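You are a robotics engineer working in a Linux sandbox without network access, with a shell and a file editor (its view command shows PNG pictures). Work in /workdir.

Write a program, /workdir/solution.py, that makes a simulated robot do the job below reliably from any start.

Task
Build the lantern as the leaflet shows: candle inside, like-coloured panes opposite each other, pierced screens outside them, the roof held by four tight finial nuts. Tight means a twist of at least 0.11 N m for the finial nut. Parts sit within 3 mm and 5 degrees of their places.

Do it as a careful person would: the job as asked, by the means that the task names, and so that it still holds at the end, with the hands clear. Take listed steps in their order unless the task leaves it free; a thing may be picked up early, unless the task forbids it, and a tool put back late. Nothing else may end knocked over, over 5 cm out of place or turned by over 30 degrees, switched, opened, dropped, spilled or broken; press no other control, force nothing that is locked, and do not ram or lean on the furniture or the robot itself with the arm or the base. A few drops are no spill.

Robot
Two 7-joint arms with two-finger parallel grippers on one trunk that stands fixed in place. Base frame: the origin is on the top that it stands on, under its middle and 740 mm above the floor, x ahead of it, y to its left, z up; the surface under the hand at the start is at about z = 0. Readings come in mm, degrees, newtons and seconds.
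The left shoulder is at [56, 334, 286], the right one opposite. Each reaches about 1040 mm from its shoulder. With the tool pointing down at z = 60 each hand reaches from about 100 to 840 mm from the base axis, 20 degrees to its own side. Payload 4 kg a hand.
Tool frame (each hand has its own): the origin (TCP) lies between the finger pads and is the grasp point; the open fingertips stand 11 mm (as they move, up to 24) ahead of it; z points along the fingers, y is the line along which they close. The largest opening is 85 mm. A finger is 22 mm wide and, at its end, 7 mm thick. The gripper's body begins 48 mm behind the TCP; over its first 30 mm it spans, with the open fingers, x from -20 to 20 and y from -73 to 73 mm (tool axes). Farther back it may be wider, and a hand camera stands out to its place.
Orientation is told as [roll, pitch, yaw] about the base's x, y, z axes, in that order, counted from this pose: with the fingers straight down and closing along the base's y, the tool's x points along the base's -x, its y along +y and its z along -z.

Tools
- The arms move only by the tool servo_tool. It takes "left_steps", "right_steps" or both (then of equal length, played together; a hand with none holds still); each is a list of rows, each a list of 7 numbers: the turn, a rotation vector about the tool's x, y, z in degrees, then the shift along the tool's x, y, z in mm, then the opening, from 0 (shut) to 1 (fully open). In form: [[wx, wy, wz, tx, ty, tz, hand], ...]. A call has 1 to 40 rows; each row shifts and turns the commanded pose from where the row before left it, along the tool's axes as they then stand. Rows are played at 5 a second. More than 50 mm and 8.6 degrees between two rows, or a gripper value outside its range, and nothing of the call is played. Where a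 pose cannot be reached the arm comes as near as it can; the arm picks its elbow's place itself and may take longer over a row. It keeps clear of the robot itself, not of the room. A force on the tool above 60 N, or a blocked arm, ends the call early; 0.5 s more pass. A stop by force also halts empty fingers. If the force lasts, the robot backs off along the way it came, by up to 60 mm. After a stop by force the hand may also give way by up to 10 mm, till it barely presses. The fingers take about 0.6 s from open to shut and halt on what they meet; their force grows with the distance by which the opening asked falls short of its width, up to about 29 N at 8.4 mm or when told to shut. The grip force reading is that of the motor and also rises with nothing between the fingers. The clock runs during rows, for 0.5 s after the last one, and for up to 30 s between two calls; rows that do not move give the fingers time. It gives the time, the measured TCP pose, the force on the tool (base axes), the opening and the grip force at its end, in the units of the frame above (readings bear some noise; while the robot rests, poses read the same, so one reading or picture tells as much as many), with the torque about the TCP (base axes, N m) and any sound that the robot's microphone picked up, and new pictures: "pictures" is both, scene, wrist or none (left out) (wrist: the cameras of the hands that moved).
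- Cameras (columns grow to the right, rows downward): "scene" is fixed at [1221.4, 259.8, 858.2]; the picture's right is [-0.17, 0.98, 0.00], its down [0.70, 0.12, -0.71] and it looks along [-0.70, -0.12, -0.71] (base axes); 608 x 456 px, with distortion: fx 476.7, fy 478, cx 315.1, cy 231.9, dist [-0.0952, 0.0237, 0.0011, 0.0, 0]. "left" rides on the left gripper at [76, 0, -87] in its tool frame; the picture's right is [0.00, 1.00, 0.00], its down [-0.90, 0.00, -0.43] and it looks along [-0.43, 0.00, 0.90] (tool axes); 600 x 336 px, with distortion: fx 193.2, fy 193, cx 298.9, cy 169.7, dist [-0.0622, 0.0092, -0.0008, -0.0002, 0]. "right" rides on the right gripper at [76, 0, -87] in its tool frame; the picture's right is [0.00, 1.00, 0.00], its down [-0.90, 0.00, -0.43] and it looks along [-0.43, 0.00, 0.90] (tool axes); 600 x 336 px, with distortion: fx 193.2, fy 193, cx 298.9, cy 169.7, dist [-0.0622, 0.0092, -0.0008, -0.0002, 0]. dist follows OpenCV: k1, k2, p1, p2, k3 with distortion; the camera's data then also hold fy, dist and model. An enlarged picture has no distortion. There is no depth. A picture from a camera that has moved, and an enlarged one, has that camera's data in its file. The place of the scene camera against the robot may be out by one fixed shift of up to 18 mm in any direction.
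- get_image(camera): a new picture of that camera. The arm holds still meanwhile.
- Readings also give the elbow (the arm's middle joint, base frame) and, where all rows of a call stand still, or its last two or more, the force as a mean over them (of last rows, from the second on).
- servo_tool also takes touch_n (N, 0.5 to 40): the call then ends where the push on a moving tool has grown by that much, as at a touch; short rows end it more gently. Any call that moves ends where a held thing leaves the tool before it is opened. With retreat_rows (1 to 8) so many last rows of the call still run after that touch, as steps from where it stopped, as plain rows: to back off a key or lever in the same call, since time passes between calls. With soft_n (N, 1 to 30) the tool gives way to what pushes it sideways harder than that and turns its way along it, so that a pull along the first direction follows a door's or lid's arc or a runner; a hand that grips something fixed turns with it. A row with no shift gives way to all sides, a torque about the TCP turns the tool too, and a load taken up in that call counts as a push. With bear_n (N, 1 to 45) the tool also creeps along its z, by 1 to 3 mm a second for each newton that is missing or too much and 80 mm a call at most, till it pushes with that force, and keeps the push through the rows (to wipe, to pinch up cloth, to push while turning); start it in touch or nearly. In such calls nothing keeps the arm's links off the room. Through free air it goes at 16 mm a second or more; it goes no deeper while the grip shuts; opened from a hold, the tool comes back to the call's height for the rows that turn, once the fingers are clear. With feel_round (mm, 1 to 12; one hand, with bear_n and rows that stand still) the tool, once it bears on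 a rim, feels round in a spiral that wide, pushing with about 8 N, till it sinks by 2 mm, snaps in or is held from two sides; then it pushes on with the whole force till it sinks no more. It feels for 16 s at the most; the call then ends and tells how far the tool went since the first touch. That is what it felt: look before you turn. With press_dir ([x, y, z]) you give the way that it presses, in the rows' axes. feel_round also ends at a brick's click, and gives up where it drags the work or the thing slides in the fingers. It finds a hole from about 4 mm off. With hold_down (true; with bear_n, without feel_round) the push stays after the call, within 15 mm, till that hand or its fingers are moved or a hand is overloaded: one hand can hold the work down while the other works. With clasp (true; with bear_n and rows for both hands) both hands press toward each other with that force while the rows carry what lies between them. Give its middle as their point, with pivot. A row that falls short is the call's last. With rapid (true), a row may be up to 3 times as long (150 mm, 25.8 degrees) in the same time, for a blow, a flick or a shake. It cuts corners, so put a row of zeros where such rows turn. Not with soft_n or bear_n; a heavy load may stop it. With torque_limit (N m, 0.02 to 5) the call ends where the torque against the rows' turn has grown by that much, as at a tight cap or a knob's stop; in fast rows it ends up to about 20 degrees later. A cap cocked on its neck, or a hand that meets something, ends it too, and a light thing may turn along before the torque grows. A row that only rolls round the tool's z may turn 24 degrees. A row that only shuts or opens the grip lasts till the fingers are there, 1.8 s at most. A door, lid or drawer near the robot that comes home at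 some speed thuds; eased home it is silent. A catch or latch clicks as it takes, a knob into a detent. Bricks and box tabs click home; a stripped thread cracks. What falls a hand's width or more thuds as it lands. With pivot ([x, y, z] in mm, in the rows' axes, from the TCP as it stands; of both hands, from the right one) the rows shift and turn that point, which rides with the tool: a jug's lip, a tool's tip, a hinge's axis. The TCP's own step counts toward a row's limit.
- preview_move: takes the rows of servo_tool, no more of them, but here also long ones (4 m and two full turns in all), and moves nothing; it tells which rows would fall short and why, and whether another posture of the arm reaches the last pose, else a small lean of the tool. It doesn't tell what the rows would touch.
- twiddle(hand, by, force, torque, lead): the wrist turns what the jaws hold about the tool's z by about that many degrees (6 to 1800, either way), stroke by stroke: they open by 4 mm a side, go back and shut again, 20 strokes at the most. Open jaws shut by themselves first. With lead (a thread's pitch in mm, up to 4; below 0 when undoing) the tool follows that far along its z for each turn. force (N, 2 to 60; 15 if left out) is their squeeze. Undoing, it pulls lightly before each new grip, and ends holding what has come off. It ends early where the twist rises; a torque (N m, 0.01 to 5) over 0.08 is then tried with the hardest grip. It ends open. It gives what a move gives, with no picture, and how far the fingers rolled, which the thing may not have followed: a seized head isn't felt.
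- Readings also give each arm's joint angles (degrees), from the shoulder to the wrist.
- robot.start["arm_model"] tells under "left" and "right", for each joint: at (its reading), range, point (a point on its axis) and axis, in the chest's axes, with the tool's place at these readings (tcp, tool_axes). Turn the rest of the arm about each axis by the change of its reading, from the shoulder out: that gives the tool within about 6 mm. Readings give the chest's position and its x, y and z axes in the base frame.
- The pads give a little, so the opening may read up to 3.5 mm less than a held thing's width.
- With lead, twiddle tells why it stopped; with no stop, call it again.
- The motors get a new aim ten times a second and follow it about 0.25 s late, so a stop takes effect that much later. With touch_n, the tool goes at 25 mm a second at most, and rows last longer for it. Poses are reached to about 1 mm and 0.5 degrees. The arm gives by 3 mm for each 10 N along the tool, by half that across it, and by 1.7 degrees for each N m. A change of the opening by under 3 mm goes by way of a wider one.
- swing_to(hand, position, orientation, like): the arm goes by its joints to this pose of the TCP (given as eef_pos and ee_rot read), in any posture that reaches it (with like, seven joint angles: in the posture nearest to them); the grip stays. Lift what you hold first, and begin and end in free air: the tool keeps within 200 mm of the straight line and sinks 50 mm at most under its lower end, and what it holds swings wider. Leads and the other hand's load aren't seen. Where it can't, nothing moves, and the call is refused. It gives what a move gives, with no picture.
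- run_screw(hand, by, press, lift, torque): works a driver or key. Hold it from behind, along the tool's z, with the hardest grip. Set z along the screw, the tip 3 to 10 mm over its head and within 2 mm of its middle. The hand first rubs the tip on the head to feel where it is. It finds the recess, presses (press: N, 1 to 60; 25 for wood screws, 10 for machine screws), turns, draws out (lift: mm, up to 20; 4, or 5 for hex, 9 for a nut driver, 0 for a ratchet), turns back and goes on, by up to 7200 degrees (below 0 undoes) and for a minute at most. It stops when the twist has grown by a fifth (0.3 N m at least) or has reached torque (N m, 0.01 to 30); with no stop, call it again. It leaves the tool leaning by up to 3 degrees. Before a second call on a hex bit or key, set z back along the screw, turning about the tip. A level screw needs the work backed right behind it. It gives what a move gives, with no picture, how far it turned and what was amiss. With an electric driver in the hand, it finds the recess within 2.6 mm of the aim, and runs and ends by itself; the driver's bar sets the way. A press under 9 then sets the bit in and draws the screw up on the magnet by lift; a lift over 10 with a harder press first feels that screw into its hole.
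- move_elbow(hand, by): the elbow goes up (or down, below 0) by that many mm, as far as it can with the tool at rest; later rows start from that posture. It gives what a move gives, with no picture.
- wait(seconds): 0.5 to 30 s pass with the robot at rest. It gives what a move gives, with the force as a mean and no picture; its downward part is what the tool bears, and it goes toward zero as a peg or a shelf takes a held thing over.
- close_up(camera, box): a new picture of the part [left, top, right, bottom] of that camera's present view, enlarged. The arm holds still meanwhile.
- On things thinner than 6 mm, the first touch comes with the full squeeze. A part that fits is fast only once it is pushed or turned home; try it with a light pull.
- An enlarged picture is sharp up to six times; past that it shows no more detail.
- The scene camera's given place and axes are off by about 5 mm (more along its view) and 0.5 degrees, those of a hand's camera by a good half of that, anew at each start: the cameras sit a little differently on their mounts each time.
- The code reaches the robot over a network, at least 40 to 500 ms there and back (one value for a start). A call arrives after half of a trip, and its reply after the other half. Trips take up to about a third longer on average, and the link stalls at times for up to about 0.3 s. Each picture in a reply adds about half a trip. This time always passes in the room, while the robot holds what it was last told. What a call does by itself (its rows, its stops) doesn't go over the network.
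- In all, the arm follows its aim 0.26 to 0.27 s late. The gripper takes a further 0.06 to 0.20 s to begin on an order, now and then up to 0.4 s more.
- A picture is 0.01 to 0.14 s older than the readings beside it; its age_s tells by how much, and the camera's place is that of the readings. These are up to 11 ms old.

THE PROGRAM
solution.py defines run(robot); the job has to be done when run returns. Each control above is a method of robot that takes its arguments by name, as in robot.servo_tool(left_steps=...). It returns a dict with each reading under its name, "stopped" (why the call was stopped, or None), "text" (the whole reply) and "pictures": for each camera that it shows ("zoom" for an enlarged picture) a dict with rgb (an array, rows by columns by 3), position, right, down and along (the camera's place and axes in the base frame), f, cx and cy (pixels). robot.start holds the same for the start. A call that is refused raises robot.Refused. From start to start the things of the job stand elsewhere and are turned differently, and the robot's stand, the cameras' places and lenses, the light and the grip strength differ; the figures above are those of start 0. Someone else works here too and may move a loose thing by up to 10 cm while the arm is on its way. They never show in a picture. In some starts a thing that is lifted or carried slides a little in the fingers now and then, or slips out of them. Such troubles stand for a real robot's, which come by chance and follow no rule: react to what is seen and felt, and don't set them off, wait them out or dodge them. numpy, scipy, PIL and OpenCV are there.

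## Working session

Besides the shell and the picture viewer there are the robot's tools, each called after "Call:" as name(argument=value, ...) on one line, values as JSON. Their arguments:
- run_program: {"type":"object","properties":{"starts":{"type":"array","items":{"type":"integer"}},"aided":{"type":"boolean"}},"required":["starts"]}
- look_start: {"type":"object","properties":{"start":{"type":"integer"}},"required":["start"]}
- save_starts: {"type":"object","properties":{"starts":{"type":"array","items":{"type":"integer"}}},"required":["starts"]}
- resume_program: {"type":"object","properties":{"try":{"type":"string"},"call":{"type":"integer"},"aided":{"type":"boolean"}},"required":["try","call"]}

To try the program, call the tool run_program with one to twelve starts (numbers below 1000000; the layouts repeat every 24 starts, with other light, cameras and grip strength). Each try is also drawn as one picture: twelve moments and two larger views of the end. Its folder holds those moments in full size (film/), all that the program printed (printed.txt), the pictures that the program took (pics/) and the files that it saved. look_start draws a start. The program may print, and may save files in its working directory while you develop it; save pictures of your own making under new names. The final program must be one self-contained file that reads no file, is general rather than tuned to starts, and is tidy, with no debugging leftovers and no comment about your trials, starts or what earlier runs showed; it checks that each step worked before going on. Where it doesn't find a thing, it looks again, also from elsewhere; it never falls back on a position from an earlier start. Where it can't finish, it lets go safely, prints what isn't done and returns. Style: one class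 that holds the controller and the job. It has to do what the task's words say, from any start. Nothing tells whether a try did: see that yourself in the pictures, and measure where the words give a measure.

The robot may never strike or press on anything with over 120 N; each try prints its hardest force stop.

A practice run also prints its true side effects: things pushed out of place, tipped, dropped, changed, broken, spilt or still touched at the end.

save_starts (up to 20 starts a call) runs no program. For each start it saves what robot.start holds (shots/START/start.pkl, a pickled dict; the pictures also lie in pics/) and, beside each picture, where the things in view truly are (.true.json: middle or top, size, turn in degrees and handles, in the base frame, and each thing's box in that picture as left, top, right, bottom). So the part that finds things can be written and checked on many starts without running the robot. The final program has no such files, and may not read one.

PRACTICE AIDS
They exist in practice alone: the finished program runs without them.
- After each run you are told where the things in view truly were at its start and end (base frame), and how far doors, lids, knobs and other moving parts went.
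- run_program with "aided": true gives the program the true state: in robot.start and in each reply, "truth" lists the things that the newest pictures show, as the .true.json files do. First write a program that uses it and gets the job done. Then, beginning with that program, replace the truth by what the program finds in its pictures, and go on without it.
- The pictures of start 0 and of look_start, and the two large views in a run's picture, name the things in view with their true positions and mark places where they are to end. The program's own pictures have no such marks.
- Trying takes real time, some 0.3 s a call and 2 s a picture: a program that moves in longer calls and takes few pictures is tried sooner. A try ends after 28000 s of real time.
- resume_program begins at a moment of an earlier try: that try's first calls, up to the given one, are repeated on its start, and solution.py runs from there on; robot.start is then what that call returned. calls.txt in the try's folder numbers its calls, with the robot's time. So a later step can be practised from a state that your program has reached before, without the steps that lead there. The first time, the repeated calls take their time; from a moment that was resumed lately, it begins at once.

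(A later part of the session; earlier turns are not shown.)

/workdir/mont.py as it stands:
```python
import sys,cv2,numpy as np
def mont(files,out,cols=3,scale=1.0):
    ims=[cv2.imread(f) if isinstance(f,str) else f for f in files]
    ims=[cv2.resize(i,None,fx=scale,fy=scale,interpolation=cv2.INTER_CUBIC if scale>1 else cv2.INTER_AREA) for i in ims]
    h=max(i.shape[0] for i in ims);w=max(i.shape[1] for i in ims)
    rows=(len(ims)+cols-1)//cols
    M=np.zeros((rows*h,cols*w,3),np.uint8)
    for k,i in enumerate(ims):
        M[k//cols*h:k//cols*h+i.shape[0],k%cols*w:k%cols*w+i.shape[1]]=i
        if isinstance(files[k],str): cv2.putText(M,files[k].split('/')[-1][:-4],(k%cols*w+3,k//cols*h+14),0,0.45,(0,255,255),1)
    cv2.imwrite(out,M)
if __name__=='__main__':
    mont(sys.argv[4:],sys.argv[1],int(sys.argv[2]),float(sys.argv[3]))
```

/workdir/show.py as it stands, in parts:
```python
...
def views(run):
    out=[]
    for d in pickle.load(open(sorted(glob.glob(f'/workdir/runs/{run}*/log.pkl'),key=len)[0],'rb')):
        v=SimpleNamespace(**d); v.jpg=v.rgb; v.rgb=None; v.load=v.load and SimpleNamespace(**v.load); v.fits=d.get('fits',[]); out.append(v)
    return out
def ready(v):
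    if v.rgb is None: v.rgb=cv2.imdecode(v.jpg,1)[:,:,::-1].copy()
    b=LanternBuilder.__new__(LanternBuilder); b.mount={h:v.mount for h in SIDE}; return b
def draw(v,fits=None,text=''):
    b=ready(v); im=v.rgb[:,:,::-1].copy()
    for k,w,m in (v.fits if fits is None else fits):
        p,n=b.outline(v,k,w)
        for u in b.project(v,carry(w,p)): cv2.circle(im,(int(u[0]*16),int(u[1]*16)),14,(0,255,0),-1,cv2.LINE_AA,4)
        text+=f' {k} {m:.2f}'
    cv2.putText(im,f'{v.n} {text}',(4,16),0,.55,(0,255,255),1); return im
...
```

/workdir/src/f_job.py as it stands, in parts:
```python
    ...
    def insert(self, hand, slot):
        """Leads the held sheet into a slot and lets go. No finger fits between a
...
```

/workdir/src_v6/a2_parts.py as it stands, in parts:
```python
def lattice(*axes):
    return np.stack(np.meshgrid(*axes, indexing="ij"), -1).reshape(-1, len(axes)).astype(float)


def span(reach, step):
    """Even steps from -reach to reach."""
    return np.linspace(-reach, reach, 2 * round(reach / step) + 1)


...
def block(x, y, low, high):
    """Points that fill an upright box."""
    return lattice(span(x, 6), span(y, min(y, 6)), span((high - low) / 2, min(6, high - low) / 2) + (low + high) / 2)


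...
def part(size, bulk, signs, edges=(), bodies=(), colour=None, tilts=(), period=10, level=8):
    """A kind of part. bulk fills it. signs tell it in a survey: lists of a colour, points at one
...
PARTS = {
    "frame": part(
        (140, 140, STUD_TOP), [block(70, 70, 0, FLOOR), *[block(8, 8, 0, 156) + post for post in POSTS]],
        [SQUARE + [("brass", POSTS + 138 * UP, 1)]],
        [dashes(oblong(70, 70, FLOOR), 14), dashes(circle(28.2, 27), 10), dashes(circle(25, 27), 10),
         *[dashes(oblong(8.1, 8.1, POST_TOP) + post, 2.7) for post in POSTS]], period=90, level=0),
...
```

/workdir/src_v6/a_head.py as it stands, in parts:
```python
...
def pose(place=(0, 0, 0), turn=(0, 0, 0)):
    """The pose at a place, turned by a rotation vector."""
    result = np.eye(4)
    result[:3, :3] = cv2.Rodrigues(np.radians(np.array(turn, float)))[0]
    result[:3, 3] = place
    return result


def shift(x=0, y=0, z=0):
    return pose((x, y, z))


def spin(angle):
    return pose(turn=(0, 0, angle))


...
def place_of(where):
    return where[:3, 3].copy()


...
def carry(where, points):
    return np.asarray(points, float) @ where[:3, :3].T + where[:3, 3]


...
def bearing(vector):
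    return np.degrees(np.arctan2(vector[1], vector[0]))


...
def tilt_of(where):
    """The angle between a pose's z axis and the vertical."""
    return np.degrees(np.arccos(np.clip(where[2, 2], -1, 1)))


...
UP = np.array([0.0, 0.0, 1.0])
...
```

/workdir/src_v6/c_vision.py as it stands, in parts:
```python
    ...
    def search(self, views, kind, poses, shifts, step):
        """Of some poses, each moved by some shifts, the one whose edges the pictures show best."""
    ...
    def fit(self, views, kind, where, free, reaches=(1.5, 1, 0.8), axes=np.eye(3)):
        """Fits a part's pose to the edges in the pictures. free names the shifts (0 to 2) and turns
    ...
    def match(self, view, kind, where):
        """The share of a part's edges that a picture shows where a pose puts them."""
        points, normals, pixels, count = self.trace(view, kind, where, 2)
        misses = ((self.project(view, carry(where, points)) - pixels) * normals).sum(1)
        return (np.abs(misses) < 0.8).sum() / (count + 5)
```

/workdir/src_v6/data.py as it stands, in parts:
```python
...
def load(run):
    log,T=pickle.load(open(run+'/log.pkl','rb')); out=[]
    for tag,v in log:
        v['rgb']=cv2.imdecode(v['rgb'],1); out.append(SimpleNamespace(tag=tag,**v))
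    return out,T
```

```bash
cd /workdir && cat src/f_job.py src/trace.py src/x_fall.py; cat show.py lg.py sub.py
```

```text
    # ---- The job ----

    def first(self, kind):
        return next(thing for thing in self.things if thing.kind == kind)

    def strike_off(self, thing):
        self.things = [other for other in self.things if other is not thing]

    def survey(self):
        """Finds the parts roughly, then the frame and the rack exactly."""
        for hand in ("right", "left"):
            self.park(hand)
        self.ceiling, views = 175, []
        for turn in (0, -6, 6):
            views += self.sweep("left", self.fan("left", turn))
            self.things, self.leaflet = [], self.spot_leaflet(views)
            for kind, count in KIT.items():
                self.things += [SimpleNamespace(kind=kind, pose=where, views=[])
                                for where in islice(self.spot(views, kind, self.things), count)]
            if len(self.things) == sum(KIT.values()):
                break
        else:
            raise RuntimeError("some parts were not found")
        self.frame, rack, self.clearing = self.first("frame"), self.first("rack"), place_of(self.first("roof").pose)
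        self.find("left", self.frame)
        self.park("left")
        self.find("right", self.frame)
        self.find("right", rack)
        for slot in SLOTS:
            where = rack.pose @ pose(slot)
            face = carry(where, lattice(span(36, 12), (0,), (70, 100)))[None]
            kind = max(SHEETS, key=lambda kind: self.share(views + rack.views, SHEETS[kind], face).mean())
            self.things.append(SimpleNamespace(kind=kind, pose=where, views=[]))
        if [sum(thing.kind == kind for thing in self.things) for kind in SHEETS] != [2, 2, 4]:
            raise RuntimeError("the panes and screens could not be told apart")
        self.park("right")

    def pass_candle(self, candle):
        """Picks up the lying candle with the left hand, and takes it over by its top with the right."""
        holds = [(self.grasp(20, lean, depth), abs(abs(lean) - 90) / 30 + depth / 10)
                 for lean in (*range(-120, -70, 5), *range(75, 125, 5)) for depth in (3, 6, 10)]
        self.take("left", candle, self.choose("left", candle, holds))
        meeting = pose((430, 20, 290), (45, 0, 0)) @ spin(90)
        meeting = min((meeting @ spin(angle) for angle in (0, 180)), key=lambda where: (where @ candle.hold)[2, 2])
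        self.travel("left", meeting @ candle.hold)
        hold = min((spin(angle) @ self.grasp(56) for angle in (0, 180)), key=lambda hold: (meeting @ hold)[2, 0])
        self.opening["right"] = GRIPS["candle"][1]
        self.travel("right", meeting @ hold @ shift(z=-APPROACH - 20))
        self.regard("left")
        where = self.tool("left") @ inv(candle.hold)
        where = where @ spin(bearing((inv(where) @ meeting)[:, 0]))
        self.close_in("right", "candle", where @ hold)
        self.seize("right", candle, where)
        places = [place_of(self.frame.pose) * share + self.shoulder["left"] * (1 - UP) * (1 - share)
                  for share in (0.4, 0.5, 0.6)]
        obstacles = self.obstacles(candle)
        aside = min((pose(place) @ spin(angle) for place in places for angle in range(0, 360, 45)),
                    key=lambda seat: self.strain("right", seat @ candle.hold, obstacles, GRIPS["candle"][1]))
        self.release("left", aside, 75)
        self.park("left")

    def set_candle(self):
        candle, hand = self.first("candle"), "left"
        seats = [shift(z=FLOOR) @ spin(angle) for angle in range(0, 360, 90)]
        self.find(hand, candle)
        if tilt_of(candle.pose) > 45:
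            self.pass_candle(candle)
            hand = "right"
        else:
            holds = [(self.grasp(height, lean, 10), abs(lean) / 15 + height / 40)
                     for lean in range(-30, 31, 2) for height in (44, 56)]
            self.take(hand, candle, self.choose(hand, candle, holds, [self.frame.pose @ seat for seat in seats]))
        for _ in range(4):
            seat = self.bring(hand, seats, 180)
            self.regard(hand)
            self.move(hand, shift(z=150) @ seat @ candle.hold, pace=5)
            if abs(self.lower(hand, seat)) < 4.5:
                break
            self.rise(hand, 180 - FLOOR, pace=15)
        else:
            raise RuntimeError("the candle does not go into its ring")
        self.release(hand, seat, 58, 0)
        self.rise(hand, 130, pace=15)
        if not self.confirm(hand, candle) or norm(place_of(candle.pose - seat)) > 4:
            raise RuntimeError("the candle does not stand in its ring")
        self.strike_off(candle)
        self.park(hand)

    def insert(self, hand, slot):
        """Leads the held sheet into a slot and lets go. No finger fits between a
        screen and its pane, so a screen slides down the last part by itself."""
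        sheet = self.load[hand]
        for nudge in ((0, 0), (0, 1.2), (2, 0), (0, -1.2), (-2, 0), (0, 2.5), (0, -2.5)):
            seat = self.bring(hand, [slot, slot @ spin(180)], 195) @ shift(*nudge)
            if self.lower(hand, shift(z=116) @ seat, 40, 7) < 0:
                break
            self.rise(hand, 40, pace=10)
        else:
            raise RuntimeError(f"the {sheet.kind} does not go into its slot")
        goal = shift(z=1) @ seat @ sheet.hold
        if sheet.kind == "screen":
            goal[2, 3] = FLOOR + SHEET_HEIGHT + FINGERTIP + 2
        self.move(hand, goal, pace=5, touch_n=8)
        self.release(hand, seat, 14, 52)

    def set_sheet(self, kind, side):
        """Sets a sheet in and presses on its edge, to feel that it is home.
        One that slips out right over its slot may have fallen home as well."""
        sheet, hand = self.first(kind), "right"
        slot = spin(side) @ shift(0, 57.9 if kind == "screen" else 50.8, FLOOR)
        self.find(hand, sheet)
        self.take(hand, sheet, self.choose(hand, sheet, [(self.grasp(105), 0)]))
        try:
            self.insert(hand, slot)
        except RuntimeError:
            if self.load[hand] or norm(place_of(self.tool(hand) - self.frame.pose @ slot)[:2]) > 8:
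                raise
        edge = carry(self.frame.pose @ slot, (0, 3.5, SHEET_HEIGHT + FINGERTIP))
        gap = self.probe(hand, pose(edge - place_of(self.aim[hand])) @ self.aim[hand])
        if abs(gap) > 3:
            sheet.pose = shift(z=gap) @ self.frame.pose @ slot
            raise RuntimeError(f"the {kind} does not sit in its slot")
        self.strike_off(sheet)

    def set_roof(self):
        roof, hand = self.first("roof"), "left"
        seats = [shift(z=POST_TOP) @ spin(angle) for angle in range(0, 360, 90)]
        self.park("right")
        self.find(hand, roof)
        holds = [(self.grasp(65, lean, 12), abs(lean) / 10) for lean in range(-20, 21, 4)]
        self.take(hand, roof, self.choose(hand, roof, holds, [self.frame.pose @ seat for seat in seats]))
        for _ in range(4):
            seat = self.bring(hand, seats, 190, 45)
            self.regard(hand)
            self.move(hand, shift(z=30) @ seat @ roof.hold, pace=5)
            if abs(self.lower(hand, seat, 30)) < 3.5:
                break
            self.rise(hand, 30, pace=8)
        else:
            raise RuntimeError("the roof does not go over the studs")
        self.release(hand, seat)
        self.strike_off(roof)
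        self.frame.kind, self.ceiling = "lantern", 232

    def restage(self, hand, nut):
        """Moves a nut that lies, or stands awkwardly, to where the roof stood, and tells whether it could.
        If one move can't stand it up, it is laid with its tip away from the arm, from where the next can."""
        holds = [(self.grasp(12, lean, depth), (depth - 12) / 5)
                 for lean in range(-160, 161, 4) for depth in (12, 13.5, 15, 17, 18.5, 20)]
        away = bearing(self.clearing - self.shoulder[hand]) + span(30, 15)
        for tilts, yaws in (((0, 10, 20), range(0, 360, 15)), ((88,), away), ((126,), away)):
            targets = [self.resting("nut", self.clearing, tilt, yaw) @ spin(angle)
                       for tilt, yaw, angle in product(tilts, yaws, (0, 180))]
            way = self.choose(hand, nut, holds, targets)
            if way:
                self.park(OTHER[hand])
                self.take(hand, nut, way)
                self.set_down(hand, way[2])
                self.park(hand)
                return True
        return False

    def fetch_nut(self):
        """Takes the nearest loose nut with the left hand, upright and from straight
        above. One that neither hand can get at waits till the others are gone."""
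        nuts = [thing for thing in self.things if thing.kind == "nut"]
        for nut in sorted(nuts, key=lambda nut: norm(place_of(nut.pose) - self.shoulder["left"])):
            for _ in range(5):
                self.find("left", nut)
                way = self.choose("left", nut, [(self.grasp(24), 0)])
                if way:
                    self.take("left", nut, way)
                    return nut
                if not any(self.restage(hand, nut) for hand in SIDE):
                    break
        raise RuntimeError("no nut can be taken")

    def set_nut(self, post):
        """Starts a nut on a stud, with a wobble if it rests on the stud's end.
        A light pull after the first part of a turn tells that the thread has taken."""
        hand, nut = "left", self.fetch_nut()
        seats = [pose(post + THREAD_TOP * UP) @ spin(angle) for angle in range(0, 360, 15)]
        for _ in range(4):
            seat = self.bring(hand, seats, 200)
            self.regard(hand)
            self.move(hand, shift(z=24) @ seat @ nut.hold, pace=5)
            wobble = 2.2 if self.lower(hand, seat, 24, 4) > 2 else 0
            self.play(hand, [pose(wobble * np.sin(np.pi * part) * heading(1080 * part))
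                             @ self.aim[hand] @ spin(75 * part) for part in np.arange(1, 37) / 36], bear_n=5)
            if not self.rise(hand, 20, pace=1, touch_n=4 + max(self.push(hand), 0)):
                break
        else:
            raise RuntimeError("the nut does not take on its stud")
        self.release(hand, seat, back=25)
        self.strike_off(nut)

    def tighten(self, post):
        """Runs a nut down till it is tight, and feels by its tip that it sits on the roof."""
        hand = "left"
        if norm(place_of(self.tool(hand)) - carry(self.frame.pose, post + STUD_TOP * UP)) > 90:
            self.find(hand, self.frame)
        foot = carry(self.frame.pose, post)
        over = pose(foot) @ spin(bearing(foot - self.shoulder[hand]) + 180) @ HANG
        self.opening[hand] = GRIPS["nut"][1]
        self.travel(hand, shift(z=THREAD_TOP + 60) @ over)
        if not self.move(hand, shift(z=THREAD_TOP + 28) @ over, pace=3, touch_n=5):
            raise RuntimeError("the fingers do not go round the nut")
        for _ in range(5):
            stop = self.note(hand, self.robot.twiddle(hand=hand, by=1800, lead=0.8, torque=TORQUE))["stopped"]
            if stop:
                break
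        self.opening[hand] = GRIPS["nut"][1]
        self.rise(hand, 45, pace=10)
        tip = POST_TOP + PLATE + PARTS["nut"].size[2] + FINGERTIP
        gap = self.probe(hand, shift(z=tip - self.aim[hand][2, 3]) @ self.aim[hand])
        if "rose to the torque" not in str(stop) or abs(gap) > 2.5:
            raise RuntimeError("the nut is not tight on the roof")
        self.park(hand)

    def recover(self):
        """Puts back what the hands hold, or failing that puts it down, and takes them out of the way."""
        for hand in sorted(SIDE, key=lambda hand: self.load[hand] is not None):
            for last in (False, False, True):
                try:
                    if self.load[hand] and last:
                        self.rise(hand, -self.aim[hand][2, 3], pace=5, touch_n=5)
                        self.release(hand, self.tool(hand) @ inv(self.load[hand].hold))
                    elif self.load[hand]:
                        self.set_down(hand, self.load[hand].pose)
                    self.park(hand)
                    break
                except self.troubles as trouble:
                    print(trouble)

    def steps(self):
        yield "finding the parts", self.survey
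        yield "the candle", self.set_candle
        for kind, sides in (("orange pane", (0, 180)), ("purple pane", (90, 270)), ("screen", (0, 90, 180, 270))):
            for number, side in enumerate(sides, 1):
                yield f"{kind} {number}", partial(self.set_sheet, kind, side)
        yield "the roof", self.set_roof
        for number, post in enumerate(POSTS[[0, 2, 1, 3]], 1):
            yield f"nut {number}", partial(self.set_nut, post)
            yield f"tightening nut {number}", partial(self.tighten, post)

    def build(self):
        steps = list(self.steps())
        for done, (name, step) in enumerate(steps):
            for _ in range(6):
                try:
                    step()
                    break
                except self.troubles as trouble:
                    print(f"{name}: {trouble}")
                    self.recover()
            else:
                print("Not done:", ", ".join(name for name, _ in steps[done:]))
                break
        else:
            print("The lantern is built.")


def run(robot):
    LanternBuilder(robot).build()


# DEV TRACE (appended to the program for practice runs only)
import sys as _sys, pickle as _pk, time as _tm, traceback as _tb
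np.set_printoptions(suppress=True, precision=1, linewidth=220)
def _brief(r):
    return ' | '.join(l[:220] for l in r['text'].split('\n') if l.strip() and not l.startswith(('left_','right_','chest','t:','left joints','right joints','truth','picture','zoom','Picture')))
def _ps(w):
    return f"{place_of(w)} y{bearing(w[:,0]):.1f} t{tilt_of(w):.1f}"
class _Spy:
    def __init__(s, r): s.r = r; s.start = r.start; s.Refused = r.Refused; s.last = r.start; s.n = 0
    def __getattr__(s, n):
        def f(**k):
            s.n += 1
            r = s.last = getattr(s.r, n)(**k)
            h = k.get('hand') or ('left' if 'left_steps' in k else 'right')
            if n != 'close_up':
                print(f"   #{s.n} {r['t']:.0f}s {n[:5]} {h[0]}", r[h+'_eef_pos'], r[h+'_ee_rot'], 'o', r[h+'_opening'], 'F', r[h+'_force'], 'J', np.round(r[h+'_joint angles']).astype(int), _brief(r))
            return r
        return f
class _Dev(LanternBuilder):
    log = []
    def snap(s, hand, centre, size):
        v = super().snap(hand, centre, size); v.n = s.robot.n; v.truth = s.robot.last.get('truth', [])
        d = dict(vars(v), mount=s.mount[hand], by=[f.name for f in _tb.extract_stack()[-6:-1]]); d['rgb'] = cv2.imencode('.jpg', v.rgb[:, :, ::-1], [1, 97])[1]
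        d['load'] = v.load and dict(kind=v.load.kind, hold=v.load.hold); s.log.append(d); s.view = v
        if v.load:
            w = v.tool @ inv(v.load.hold); s.versus('HELD', v.load.kind, w, v.tool)
        return v
    def versus(s, tag, kind, w, axes=np.eye(4)):
        c = carry(w, UP * PARTS[kind].size[2] / 2)
        T = [t for t in s.view.truth if kind in t['name'] and 'board' not in t['name'] and (kind != 'lantern')]
        if T:
            t = min(T, key=lambda t: norm(c - t['centre']))
            print(f'     {tag} {kind} truth-est', (t['centre'] - c) @ axes[:3, :3], 'yaw', round(wrap(t['yaw'] - bearing(w[:, 0]), PARTS[kind].period), 1), 'tilt', t['tilt'], round(tilt_of(w), 1))
    def match(s, view, kind, where):
        m = super().match(view, kind, where)
        if _sys._getframe(1).f_code.co_qualname.startswith('LanternBuilder.locate'): return m
        print(f'     match #{view.n} {kind} {m:.2f}', _ps(where))
        [d for d in s.log if d['n'] == view.n][0].setdefault('fits', []).append((kind, where, m)); return m
    def inspect(s, hand, thing, *a):
        ok = super().inspect(hand, thing, *a); print('  inspect', hand, thing.kind, ok, _ps(thing.pose)); s.versus('', thing.kind, thing.pose)
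        return ok
    def probe(s, *a):
        g = super().probe(*a); print(f'  probe {g:.1f}'); return g
    def regard(s, hand):
        h = hand; t = s.load[h]; before = s.tool(h) @ inv(t.hold); d = super().regard(hand); w = s.tool(h) @ inv(t.hold)
        if t.kind in SHEETS: return d
        s.log[-1]['regard'] = (t.kind, before, s.tool(h))
        print(f'  regard {t.kind} slid {d:.1f}'); s.versus('AFTER', t.kind, w, s.tool(h)); return d
    def confirm(s, hand, thing, *a, **k):
        w = thing.pose; ok = super().confirm(hand, thing, *a, **k); print('  confirm', thing.kind, ok, place_of(thing.pose - w)); s.versus('', thing.kind, thing.pose); return ok
    def choose(s, hand, thing, holds, targets=()):
        t = _tm.process_time(); w = super().choose(hand, thing, holds, targets)
        print('  choose', thing.kind, w and (f'take tw{s.twist(hand,w[0]@w[1]):.0f} lean{180-tilt_of(w[0]@w[1]):.0f} hold', _ps(w[1]), w[2] is not None and f'put {_ps(w[2])} tw{s.twist(hand,w[2]@w[1]):.0f} lean{180-tilt_of(w[2]@w[1]):.0f}'), f'{_tm.process_time()-t:.1f}s'); return w
    def lower(s, *a, **k):
        h = super().lower(*a, **k); print(f'  lower {h:.1f}'); return h
    def recover(s, *a, **k):
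        print('TROUBLE', s.robot.n, _sys.exc_info()[1], file=_sys.__stdout__ if _OUT is None else _OUT); return super().recover(*a, **k)
for _n in ('survey', 'set_candle', 'set_sheet', 'set_roof', 'set_nut', 'tighten', 'restage', 'pass_candle', 'sweep'):
    def _w(s, *a, _n=_n, **k):
        print('STEP', _n, [x for x in a if isinstance(x, (str, int))], '#', s.robot.n, f'cpu {_tm.process_time():.0f}'); return getattr(LanternBuilder, _n)(s, *a, **k)
    setattr(_Dev, _n, _w)
_OUT = None
def run(robot):
    global _OUT
    _OUT = _sys.stdout; _sys.stdout = open('out.txt', 'w', buffering=1)
    b = globals().get('_Exp', _Dev)(_Spy(robot))
    try:
        b.build()
    except Exception:
        print(_tb.format_exc()); print(_tb.format_exc()[-900:], file=_OUT)
    finally:
        _pk.dump(b.log, open('log.pkl', 'wb')); _sys.stdout.close(); _sys.stdout = _OUT
        print(open('out.txt').read().strip().split('\n')[-1][:300], b.robot.n, 'calls')
class _Exp(_Dev):
    def build(s):
        S = list(super().steps())
        s.rng = np.random.default_rng(int(abs(s.robot.start['left_eef_pos'][0]) * 100 + s.robot.start['pictures']['left']['f'] * 1000))
        try:
            S[0][1](); s.strike_off(s.first('candle'))
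            for base in (2, 6):
                k = s.rng.integers(4)
                for _, f in S[base:base + k]: f()
                s.drop(*S[base + k][1].args)
        except RuntimeError as e: print(e, file=_OUT)
    def drop(s, kind, side):
        sheet, hand = s.first(kind), 'right'
        seats = [spin(side) @ shift(0, 57.9 if kind == "screen" else 50.8, FLOOR) @ spin(angle) for angle in (0, 180)]
        s.find(hand, sheet); s.take(hand, sheet, s.choose(hand, sheet, [(s.grasp(105), 0)]))
        def follow(hand, path):
            k = s.rng.integers(1, 5); steps = [inv(a) @ b for a, b in zip(path, path[1:k + 4])]
            rows = [[*turn_of(t).tolist(), *place_of(t).tolist(), 0.0 if i < k else 0.1] for i, t in enumerate(steps)]
            s.note(hand, s.robot.servo_tool(right_steps=rows)); s.load[hand] = None; s.k = int(k); raise KeyError
        s.follow = follow
        try: s.bring(hand, seats, 195)
        except KeyError: pass
        del s.follow
        s.note(hand, s.robot.wait(seconds=1.5)); s.park(hand); n = s.robot.n
        state = {k: v for k, v in vars(s).items() if k not in ('robot', 'troubles', 'view', 'lens', 'things', 'frame')}
        state['lens'] = {h: dict(l, rgb=np.zeros((336, 600, 0))) for h, l in s.lens.items()}
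        state['things'] = [dict(kind=t.kind, pose=t.pose) for t in s.things]
        state['which'] = [t is sheet for t in s.things].index(True); state['side'] = side
        centre = s.middle(sheet) * (1 - UP); way = spin(bearing(centre - s.shoulder[hand])); state['views'] = []
        for out, aside in ((0, -120), (130, -120), (130, 120), (0, 120)):
            s.view_from(hand, centre + carry(way, (out, aside, 400))); v = s.snap(hand, centre + 30 * UP, 125); state['views'].append(v.n)
        T = [t for t in s.view.truth if kind in t['name'] and t['tilt'] > 3]; state['truth'] = T
        _pk.dump(state, open(f'state{n}.pkl', 'wb'))
        for t in T: print('DROP', n, kind, s.k, carry(inv(sheet.pose), t['centre']), 'yaw', round(wrap(t['yaw'] - bearing(sheet.pose[:, 0]), 180)), 'tilt', t['tilt'], t.get('foot_top_z'), file=_OUT)
        s.strike_off(sheet)
import sys,pickle,cv2,numpy as np,glob
sys.path.insert(0,'/workdir')
from types import SimpleNamespace
from mont import mont
exec(''.join(open(f'/workdir/src/{p}.py').read()+'\n' for p in ['a_head','a2_parts','b_motion','c_vision','d_find','e_handle','f_job']))
np.set_printoptions(suppress=True,precision=2,linewidth=200)
def views(run):
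    out=[]
    for d in pickle.load(open(sorted(glob.glob(f'/workdir/runs/{run}*/log.pkl'),key=len)[0],'rb')):
        v=SimpleNamespace(**d); v.jpg=v.rgb; v.rgb=None; v.load=v.load and SimpleNamespace(**v.load); v.fits=d.get('fits',[]); out.append(v)
    return out
def ready(v):
    if v.rgb is None: v.rgb=cv2.imdecode(v.jpg,1)[:,:,::-1].copy()
    b=LanternBuilder.__new__(LanternBuilder); b.mount={h:v.mount for h in SIDE}; return b
def draw(v,fits=None,text=''):
    b=ready(v); im=v.rgb[:,:,::-1].copy()
    for k,w,m in (v.fits if fits is None else fits):
        p,n=b.outline(v,k,w)
        for u in b.project(v,carry(w,p)): cv2.circle(im,(int(u[0]*16),int(u[1]*16)),14,(0,255,0),-1,cv2.LINE_AA,4)
        text+=f' {k} {m:.2f}'
    cv2.putText(im,f'{v.n} {text}',(4,16),0,.55,(0,255,255),1); return im
if __name__=='__main__':
    V=views(sys.argv[1]); sel=sys.argv[4:]
    W=[v for v in V if str(v.n) in sel or any(k in sel for k,_,_ in v.fits)]
    mont([draw(v) for v in W[:24]],'/workdir/pics/m.png',int(sys.argv[2]),float(sys.argv[3]))
import sys,re,glob
r=glob.glob(f'/workdir/runs/{sys.argv[1]}')[0]; a,b=int(sys.argv[2]),int(sys.argv[3]); n=0
for l in open(r+'/out.txt'):
    m=re.match(r'   #(\d+)',l)
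    if m: n=int(m.group(1))
    if a<=n<=b:
        if 'J' not in sys.argv: l=re.sub(r' J \[[^\]]*\]','',l)
        l=l.replace('the force on the tool changed by as much as was asked; the commanded pose now lies on the row\'s line, as far along as the tool got','TOUCH').replace('servo ','').replace('truth-est','t-e')
        print(re.sub(' +',' ',l.rstrip())[:int(__import__("os").environ.get("W",200))])
def sub(f,a,b,n=1):
    p=f'/workdir/src/{f}.py'; s=open(p).read(); assert s.count(a)==n,(f,a,s.count(a)); open(p,'w').write(s.replace(a,b))
```

```bash
cd /workdir && cat /tmp/f1.py; ls runs | tail -40; for d in runs/031_*; do echo $d; ls $d | grep state; grep DROP $d/printed.txt; done
```

```text
import sys; sys.path.insert(0,'/workdir')
from show import *
import re
ims=[]
for r in '019_start3 022_start21 022_start23 025_start51 029_start3 030_start69 030_start72 030_start73'.split():
    t=open(f'/workdir/runs/{r}/printed.txt').read(); n=int(re.search(r'TROUBLE (\d+) the (\w+ pane|screen) slipped',t).group(1))
    V=[v for v in views(r) if v.n>n]
    if not V: continue
    S=[v for v in V if 'sweep' in v.by][:4] or V[:4]
    for v in [V[0]]+S[:3:2]: ims.append(draw(v,[],r))
mont(ims,'/workdir/pics/m.png',3,0.75)
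027_start68
027_start69
027_start70
027_start71
028_start0
028_start14
028_start2
028_start21
028_start3
028_start9
029_start0
029_start10
029_start14
029_start21
029_start3
029_start9
030_start68
030_start69
030_start72
030_start73
030_start74
030_start75
030_start76
030_start77
030_start78
030_start79
030_start80
030_start81
031_start0
031_start1
031_start10
031_start12
031_start13
031_start16
031_start18
031_start20
031_start3
031_start4
031_start5
031_start7
runs/031_start0
state117.pkl
state79.pkl
DROP 79 orange pane 1 [-21.1 -79.6  -2. ] yaw -11 tilt 94 [0.0, 13.0]
DROP 117 screen 1 [ -0.  -22.4  75. ] yaw 0 tilt 31 [30.0, 137.0]
runs/031_start1
state154.pkl
state97.pkl
DROP 97 purple pane 1 [ 1.  30.7 74. ] yaw 5 tilt 35 [28.0, 137.0]
DROP 154 screen 3 [13.9 69.  23. ] yaw -12 tilt 90 [30.0, 32.0]
runs/031_start10
state116.pkl
state154.pkl
DROP 116 purple pane 3 [14.1 69.4 24. ] yaw -13 tilt 90 [30.0, 33.0]
DROP 154 screen 4 [-20.2 101.   12. ] yaw 4 tilt 107 [0.0, 40.0]
runs/031_start12
state59.pkl
state78.pkl
DROP 59 orange pane 2 [ 1.  -5.2 41. ] yaw 0 tilt 50 [8.0, 91.0]
DROP 78 screen 4 [-7.9 28.2 16. ] yaw 0 tilt 68 [0.0, 48.0]
runs/031_start13
state118.pkl
state60.pkl
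DROP 60 orange pane 1 [ 0.2 28.  75. ] yaw 0 tilt 27 [27.0, 139.0]
DROP 118 screen 2 [ 2.9 -5.4 40. ] yaw 0 tilt 51 [8.0, 88.0]
runs/031_start16
state136.pkl
state98.pkl
DROP 98 purple pane 2 [18.7 72.9  8. ] yaw -3 tilt 86 [8.0, 23.0]
DROP 136 screen 1 [ -1.3 -26.3  74. ] yaw 0 tilt 28 [27.0, 138.0]
runs/031_start18
state135.pkl
state78.pkl
DROP 78 orange pane 1 [ 0.2 27.4 75. ] yaw 1 tilt 27 [27.0, 139.0]
DROP 135 screen 1 [-5.7 -3.3 40. ] yaw -1 tilt 51 [8.0, 88.0]
runs/031_start20
state136.pkl
state98.pkl
DROP 136 screen 3 [-5.8 -4.1 40. ] yaw 0 tilt 51 [8.0, 88.0]
runs/031_start3
state135.pkl
state97.pkl
DROP 97 purple pane 2 [22.7 81.  -2. ] yaw -5 tilt 94 [0.0, 13.0]
DROP 135 screen 2 [ -8.3 -24.8  75. ] yaw 0 tilt 32 [30.0, 136.0]
runs/031_start4
state155.pkl
state98.pkl
DROP 98 purple pane 2 [ -1.4 -38.3  24. ] yaw -3 tilt 90 [30.0, 33.0]
DROP 155 screen 4 [-25.4 155.9  10. ] yaw 79 tilt 90 [0.0, 37.0]
runs/031_start5
runs/031_start7
state116.pkl
state173.pkl
DROP 116 purple pane 2 [-22.  -85.1  15. ] yaw 0 tilt 110 [0.0, 46.0]
DROP 173 screen 1 [-5.1 -2.7 40. ] yaw 0 tilt 51 [8.0, 88.0]
```

```bash
cd /workdir && cat > /tmp/f2.py <<'EOF'
import sys; sys.path.insert(0,'/workdir')
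from show import *
import os
def cases():
    for f in sorted(glob.glob('/workdir/runs/031_start*/state*.pkl')):
        st=pickle.load(open(f,'rb')); run=f.split('/')[-2]
        yield run,int(os.path.basename(f)[5:-4]),st
if __name__=='__main__':
    ims=[]; cache={}
    for run,n,st in list(cases())[int(sys.argv[1]):int(sys.argv[2])]:
        V={v.n:v for v in views(run+'/'[:0])}
        for k in st['views']: ims.append(draw(V[k],[],f"{run} {n} {[t['tilt'] for t in st['truth']]}"))
    mont(ims,'/workdir/pics/m.png',4,0.75)
EOF
python3 /tmp/f2.py 0 5
```

```text
(no output)
```

View /workdir/pics/m.png

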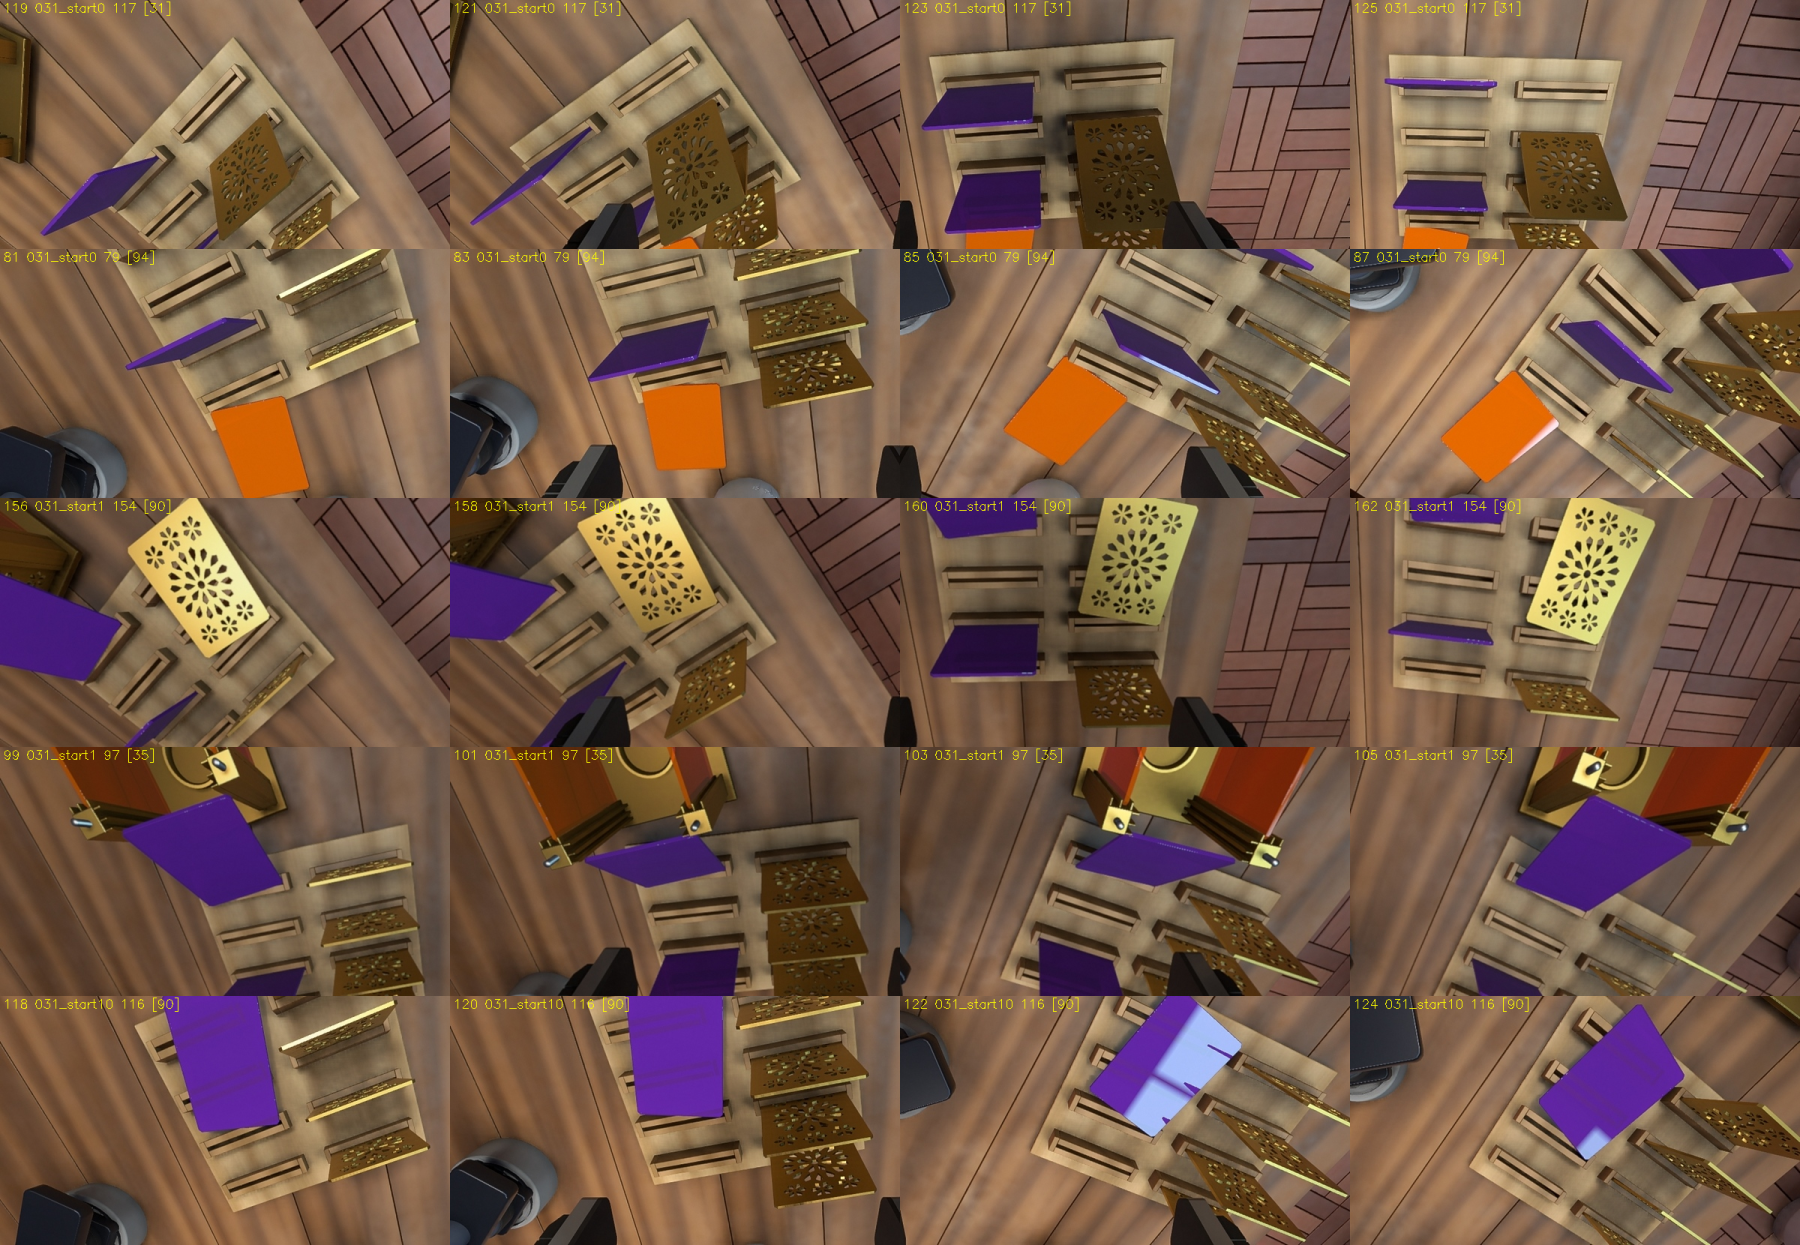

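```bash
cd /workdir && cat > /tmp/f3.py <<'EOF'
import sys; sys.path.insert(0,'/workdir'); sys.path.insert(0,'/tmp')
from show import *
from f2 import cases
import time
corners=np.array([(x*a,y,62+z*b) for x,z in ((45,59),(42,62)) for a in (-1,1) for b in (-1,1) for y in (-1.2,1.2)],float)
PARTS['sheet']=part((90,3,124),[block(45,1.5,0,124)],[],bodies=[corners],period=180)
def locate(b,views,rough,kind):
    fits=[]
    for tilts in np.arange(15,166,5)[:30].reshape(10,3):
        poses=[]
        for tilt,yaw in product(tilts,span(15,5)):
            w=pose(place_of(rough))@spin(bearing(rough[:,0])+yaw)@pose(turn=(tilt,0,0))@shift(z=-62)
            poses.append(shift(z=-carry(w,corners)[:,2].min())@w)
        shifts=carry(spin(bearing(rough[:,0])),lattice(span(30,5),span(110,5),(1,8,15,22,29)))
        w=b.search(views,'sheet',poses,shifts,5)
        w=b.fit(views,'sheet',w,list(range(6)),(6,4,3,2,1.2))
        fits.append((np.mean([b.match(v,'sheet',w) for v in views]),w))
    return sorted(fits,key=lambda f:-f[0])
if __name__=='__main__':
    out={}
    for run,n,st in list(cases())[int(sys.argv[1]):int(sys.argv[2])]:
        V={v.n:v for v in views(run)}; vs=[V[k] for k in st['views']]
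        for v in vs: b=ready(v)
        th=st['things'][st['which']]; t=time.time()
        F=locate(b,vs,th['pose'],th['kind']); out[run,n]=F
        T=st['truth']
        print(run,n,th['kind'],[t_['tilt'] for t_ in T],f'{time.time()-t:.0f}s',' | '.join(f"{m:.2f} e{min([norm(carry(w,UP*62)-t_['centre']) for t_ in T] or [-1]):.0f} t{tilt_of(w):.0f}" for m,w in F[:5]),flush=True)
    pickle.dump(out,open(f'/tmp/f3_{sys.argv[1]}.pkl','wb'))
EOF
export OMP_NUM_THREADS=1; (timeout 560 python3 /tmp/f3.py 0 11 > /tmp/a.txt &  timeout 560 python3 /tmp/f3.py 11 22 > /tmp/b.txt; wait); cat /tmp/a.txt /tmp/b.txt
```

```text
031_start0 117 screen [31] 31s 0.64 e0 t31 | 0.44 e10 t27 | 0.37 e57 t159 | 0.30 e77 t99 | 0.28 e68 t82
031_start0 79 orange pane [94] 37s 0.42 e0 t95 | 0.41 e2 t95 | 0.41 e2 t95 | 0.36 e176 t23 | 0.30 e129 t155
031_start1 154 screen [90] 34s 0.77 e2 t90 | 0.76 e2 t90 | 0.30 e73 t153 | 0.29 e5 t75 | 0.29 e15 t101
031_start1 97 purple pane [35] 27s 0.75 e1 t145 | 0.74 e1 t145 | 0.51 e136 t0 | 0.40 e100 t89 | 0.40 e100 t90
031_start10 116 purple pane [90] 26s 0.72 e0 t90 | 0.71 e0 t90 | 0.70 e0 t90 | 0.58 e4 t90 | 0.30 e104 t155
031_start10 154 screen [107] 31s 0.75 e1 t72 | 0.59 e4 t77 | 0.30 e39 t81 | 0.30 e141 t24 | 0.25 e189 t157
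031_start12 59 orange pane [50] 34s 0.55 e1 t50 | 0.54 e1 t50 | 0.37 e98 t126 | 0.32 e6 t60 | 0.31 e39 t29
031_start12 78 screen [68] 31s 0.72 e2 t68 | 0.70 e2 t68 | 0.40 e120 t157 | 0.32 e15 t87 | 0.31 e29 t100
031_start13 118 screen [51] 32s 0.66 e0 t50 | 0.64 e0 t50 | 0.49 e2 t54 | 0.36 e39 t112 | 0.34 e24 t93
031_start13 60 orange pane [27] 31s 0.71 e1 t153 | 0.41 e7 t149 | 0.40 e75 t87 | 0.40 e75 t87 | 0.38 e122 t44
031_start16 136 screen [28] 34s 0.72 e1 t28 | 0.71 e1 t28 | 0.37 e53 t160 | 0.36 e73 t106 | 0.35 e57 t87
031_start16 98 purple pane [86] 37s 0.72 e1 t94 | 0.72 e1 t94 | 0.71 e1 t94 | 0.70 e1 t94 | 0.57 e182 t1
031_start18 135 screen [51] 35s 0.57 e1 t50 | 0.57 e1 t50 | 0.36 e10 t58 | 0.34 e16 t80 | 0.30 e95 t148
031_start18 78 orange pane [27] 34s 0.71 e1 t153 | 0.71 e1 t153 | 0.47 e78 t91 | 0.33 e36 t117 | 0.32 e44 t121
031_start20 136 screen [51] 27s 0.56 e1 t50 | 0.55 e1 t50 | 0.52 e1 t48 | 0.33 e3 t63 | 0.33 e75 t161
031_start20 98 purple pane [] 30s 0.50 e-1 t3 | 0.46 e-1 t88 | 0.46 e-1 t88 | 0.32 e-1 t145 | 0.31 e-1 t37
031_start3 135 screen [32] 34s 0.60 e0 t32 | 0.41 e3 t34 | 0.31 e12 t26 | 0.28 e82 t143 | 0.28 e63 t75
031_start3 97 purple pane [94] 34s 0.74 e1 t86 | 0.74 e1 t86 | 0.74 e1 t86 | 0.51 e194 t1 | 0.33 e130 t82
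031_start4 155 screen [90] 30s 0.38 e180 t90 | 0.34 e177 t88 | 0.33 e192 t23 | 0.32 e192 t23 | 0.28 e114 t59
031_start4 98 purple pane [90] 37s 0.75 e1 t90 | 0.73 e1 t90 | 0.72 e1 t90 | 0.72 e1 t90 | 0.68 e92 t3
031_start7 116 purple pane [110] 29s 0.83 e1 t110 | 0.83 e1 t110 | 0.82 e1 t110 | 0.35 e155 t42 | 0.34 e137 t135
031_start7 173 screen [51] 30s 0.67 e2 t52 | 0.56 e0 t50 | 0.43 e11 t60 | 0.37 e36 t86 | 0.34 e29 t99
```

View /workdir/start0/pics/000_scene.png

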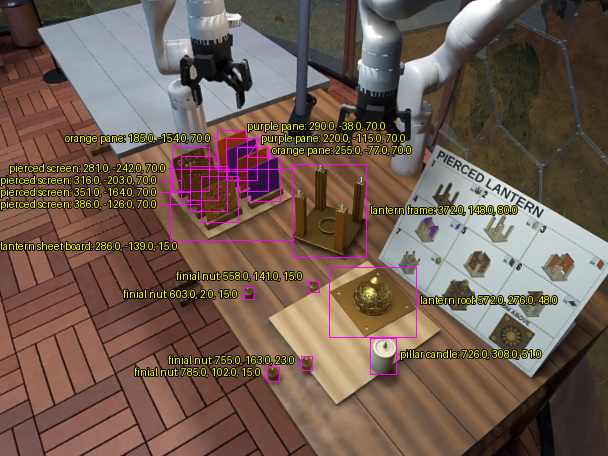

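```bash
cd /workdir && cat runs/031_start0/calls.txt | sed -n 70,90p | cut -c1-200; python3 - <<'EOF'
import pickle
st=pickle.load(open('/workdir/runs/031_start0/state117.pkl','rb')); print(st.keys()); print([(t['kind'],t['pose'][:3,3].round()) for t in st['things']])
s=pickle.load(open('/workdir/shots/0/start.pkl','rb')); print(s.keys()); print(s['arm_model']['right'])
EOF
```

```text
70 146.5 s close_up
71 150.4 s servo_tool
72 150.6 s close_up
73 151.8 s servo_tool
74 155.3 s servo_tool
75 156.9 s servo_tool
76 158.4 s servo_tool
77 160.3 s servo_tool
78 162.5 s wait
79 167.2 s servo_tool
80 169.5 s servo_tool
81 169.7 s close_up
82 171.7 s servo_tool
83 172.1 s close_up
84 174.6 s servo_tool
85 174.7 s close_up
86 176.9 s servo_tool
87 177.1 s close_up
88 180.1 s servo_tool
89 180.3 s close_up
90 184.9 s servo_tool
dict_keys(['reading', 'aim', 'trust', 'opening', 'mount', 'shoulder', 'ceiling', 'load', 'calibrated', 'leaflet', 'clearing', 'misses', 'rng', 'k', 'lens', 'things', 'which', 'side', 'views', 'truth'])
[('rack', array([ 286., -140.,    8.])), ('frame', array([372., 148.,   0.])), ('roof', array([568., 276.,   8.])), ('nut', array([560., 144.,   8.])), ('nut', array([752., 168.,   8.])), ('nut', array([604.,   4.,   8.])), ('nut', array([780., 108.,   8.])), ('purple pane', array([290., -39.,   8.])), ('purple pane', array([ 220., -115.,    8.])), ('screen', array([ 350., -165.,    8.])), ('screen', array([ 316., -203.,    8.])), ('screen', array([ 281., -241.,    8.]))]
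dict_keys(['stopped', 'text', 't', 'left_eef_pos', 'left_ee_rot', 'left_force', 'left_ft_torque', 'left_opening', 'left_grip_force', 'left_joint angles', 'left_elbow', 'right_eef_pos', 'right_ee_rot', 'right_force', 'right_ft_torque', 'right_opening', 'right_grip_force', 'right_joint angles', 'right_elbow', 'chest position', 'chest axes', 'pictures', 'arm_model'])
{'at': [19.12, 10.84, -22.14, 88.4, 4.11, 81.56, 138.49], 'range': [[-175.0, 175.0], [-126.0, 126.0], [-175.0, 175.0], [2.0, 145.0], [-175.0, 175.0], [-117.0, 117.0], [-175.0, 175.0]], 'point': [[60.0, -330.0, -128.3], [61.8, -335.1, 0.0], [101.2, -328.1, 206.7], [134.5, -310.4, 413.7], [284.7, -168.9, 383.6], [363.0, -99.3, 368.1], [362.9, -99.2, 200.6]], 'axis': [[0.0, 0.0, 1.0], [-0.3275, 0.9448, 0.0], [-0.1777, -0.0616, -0.9822], [-0.6532, 0.7539, 0.0709], [-0.7407, -0.6556, 0.1467], [-0.6628, 0.7488, 0.0], [0.0, 0.0, 1.0]], 'slides': [False, False, False, False, False, False, False], 'tcp': [362.9, -99.2, 58.6], 'tool_axes': [[-1.0, 0.0, 0.0], [0.0, 1.0, 0.0], [0.0, 0.0, -1.0]]}
```

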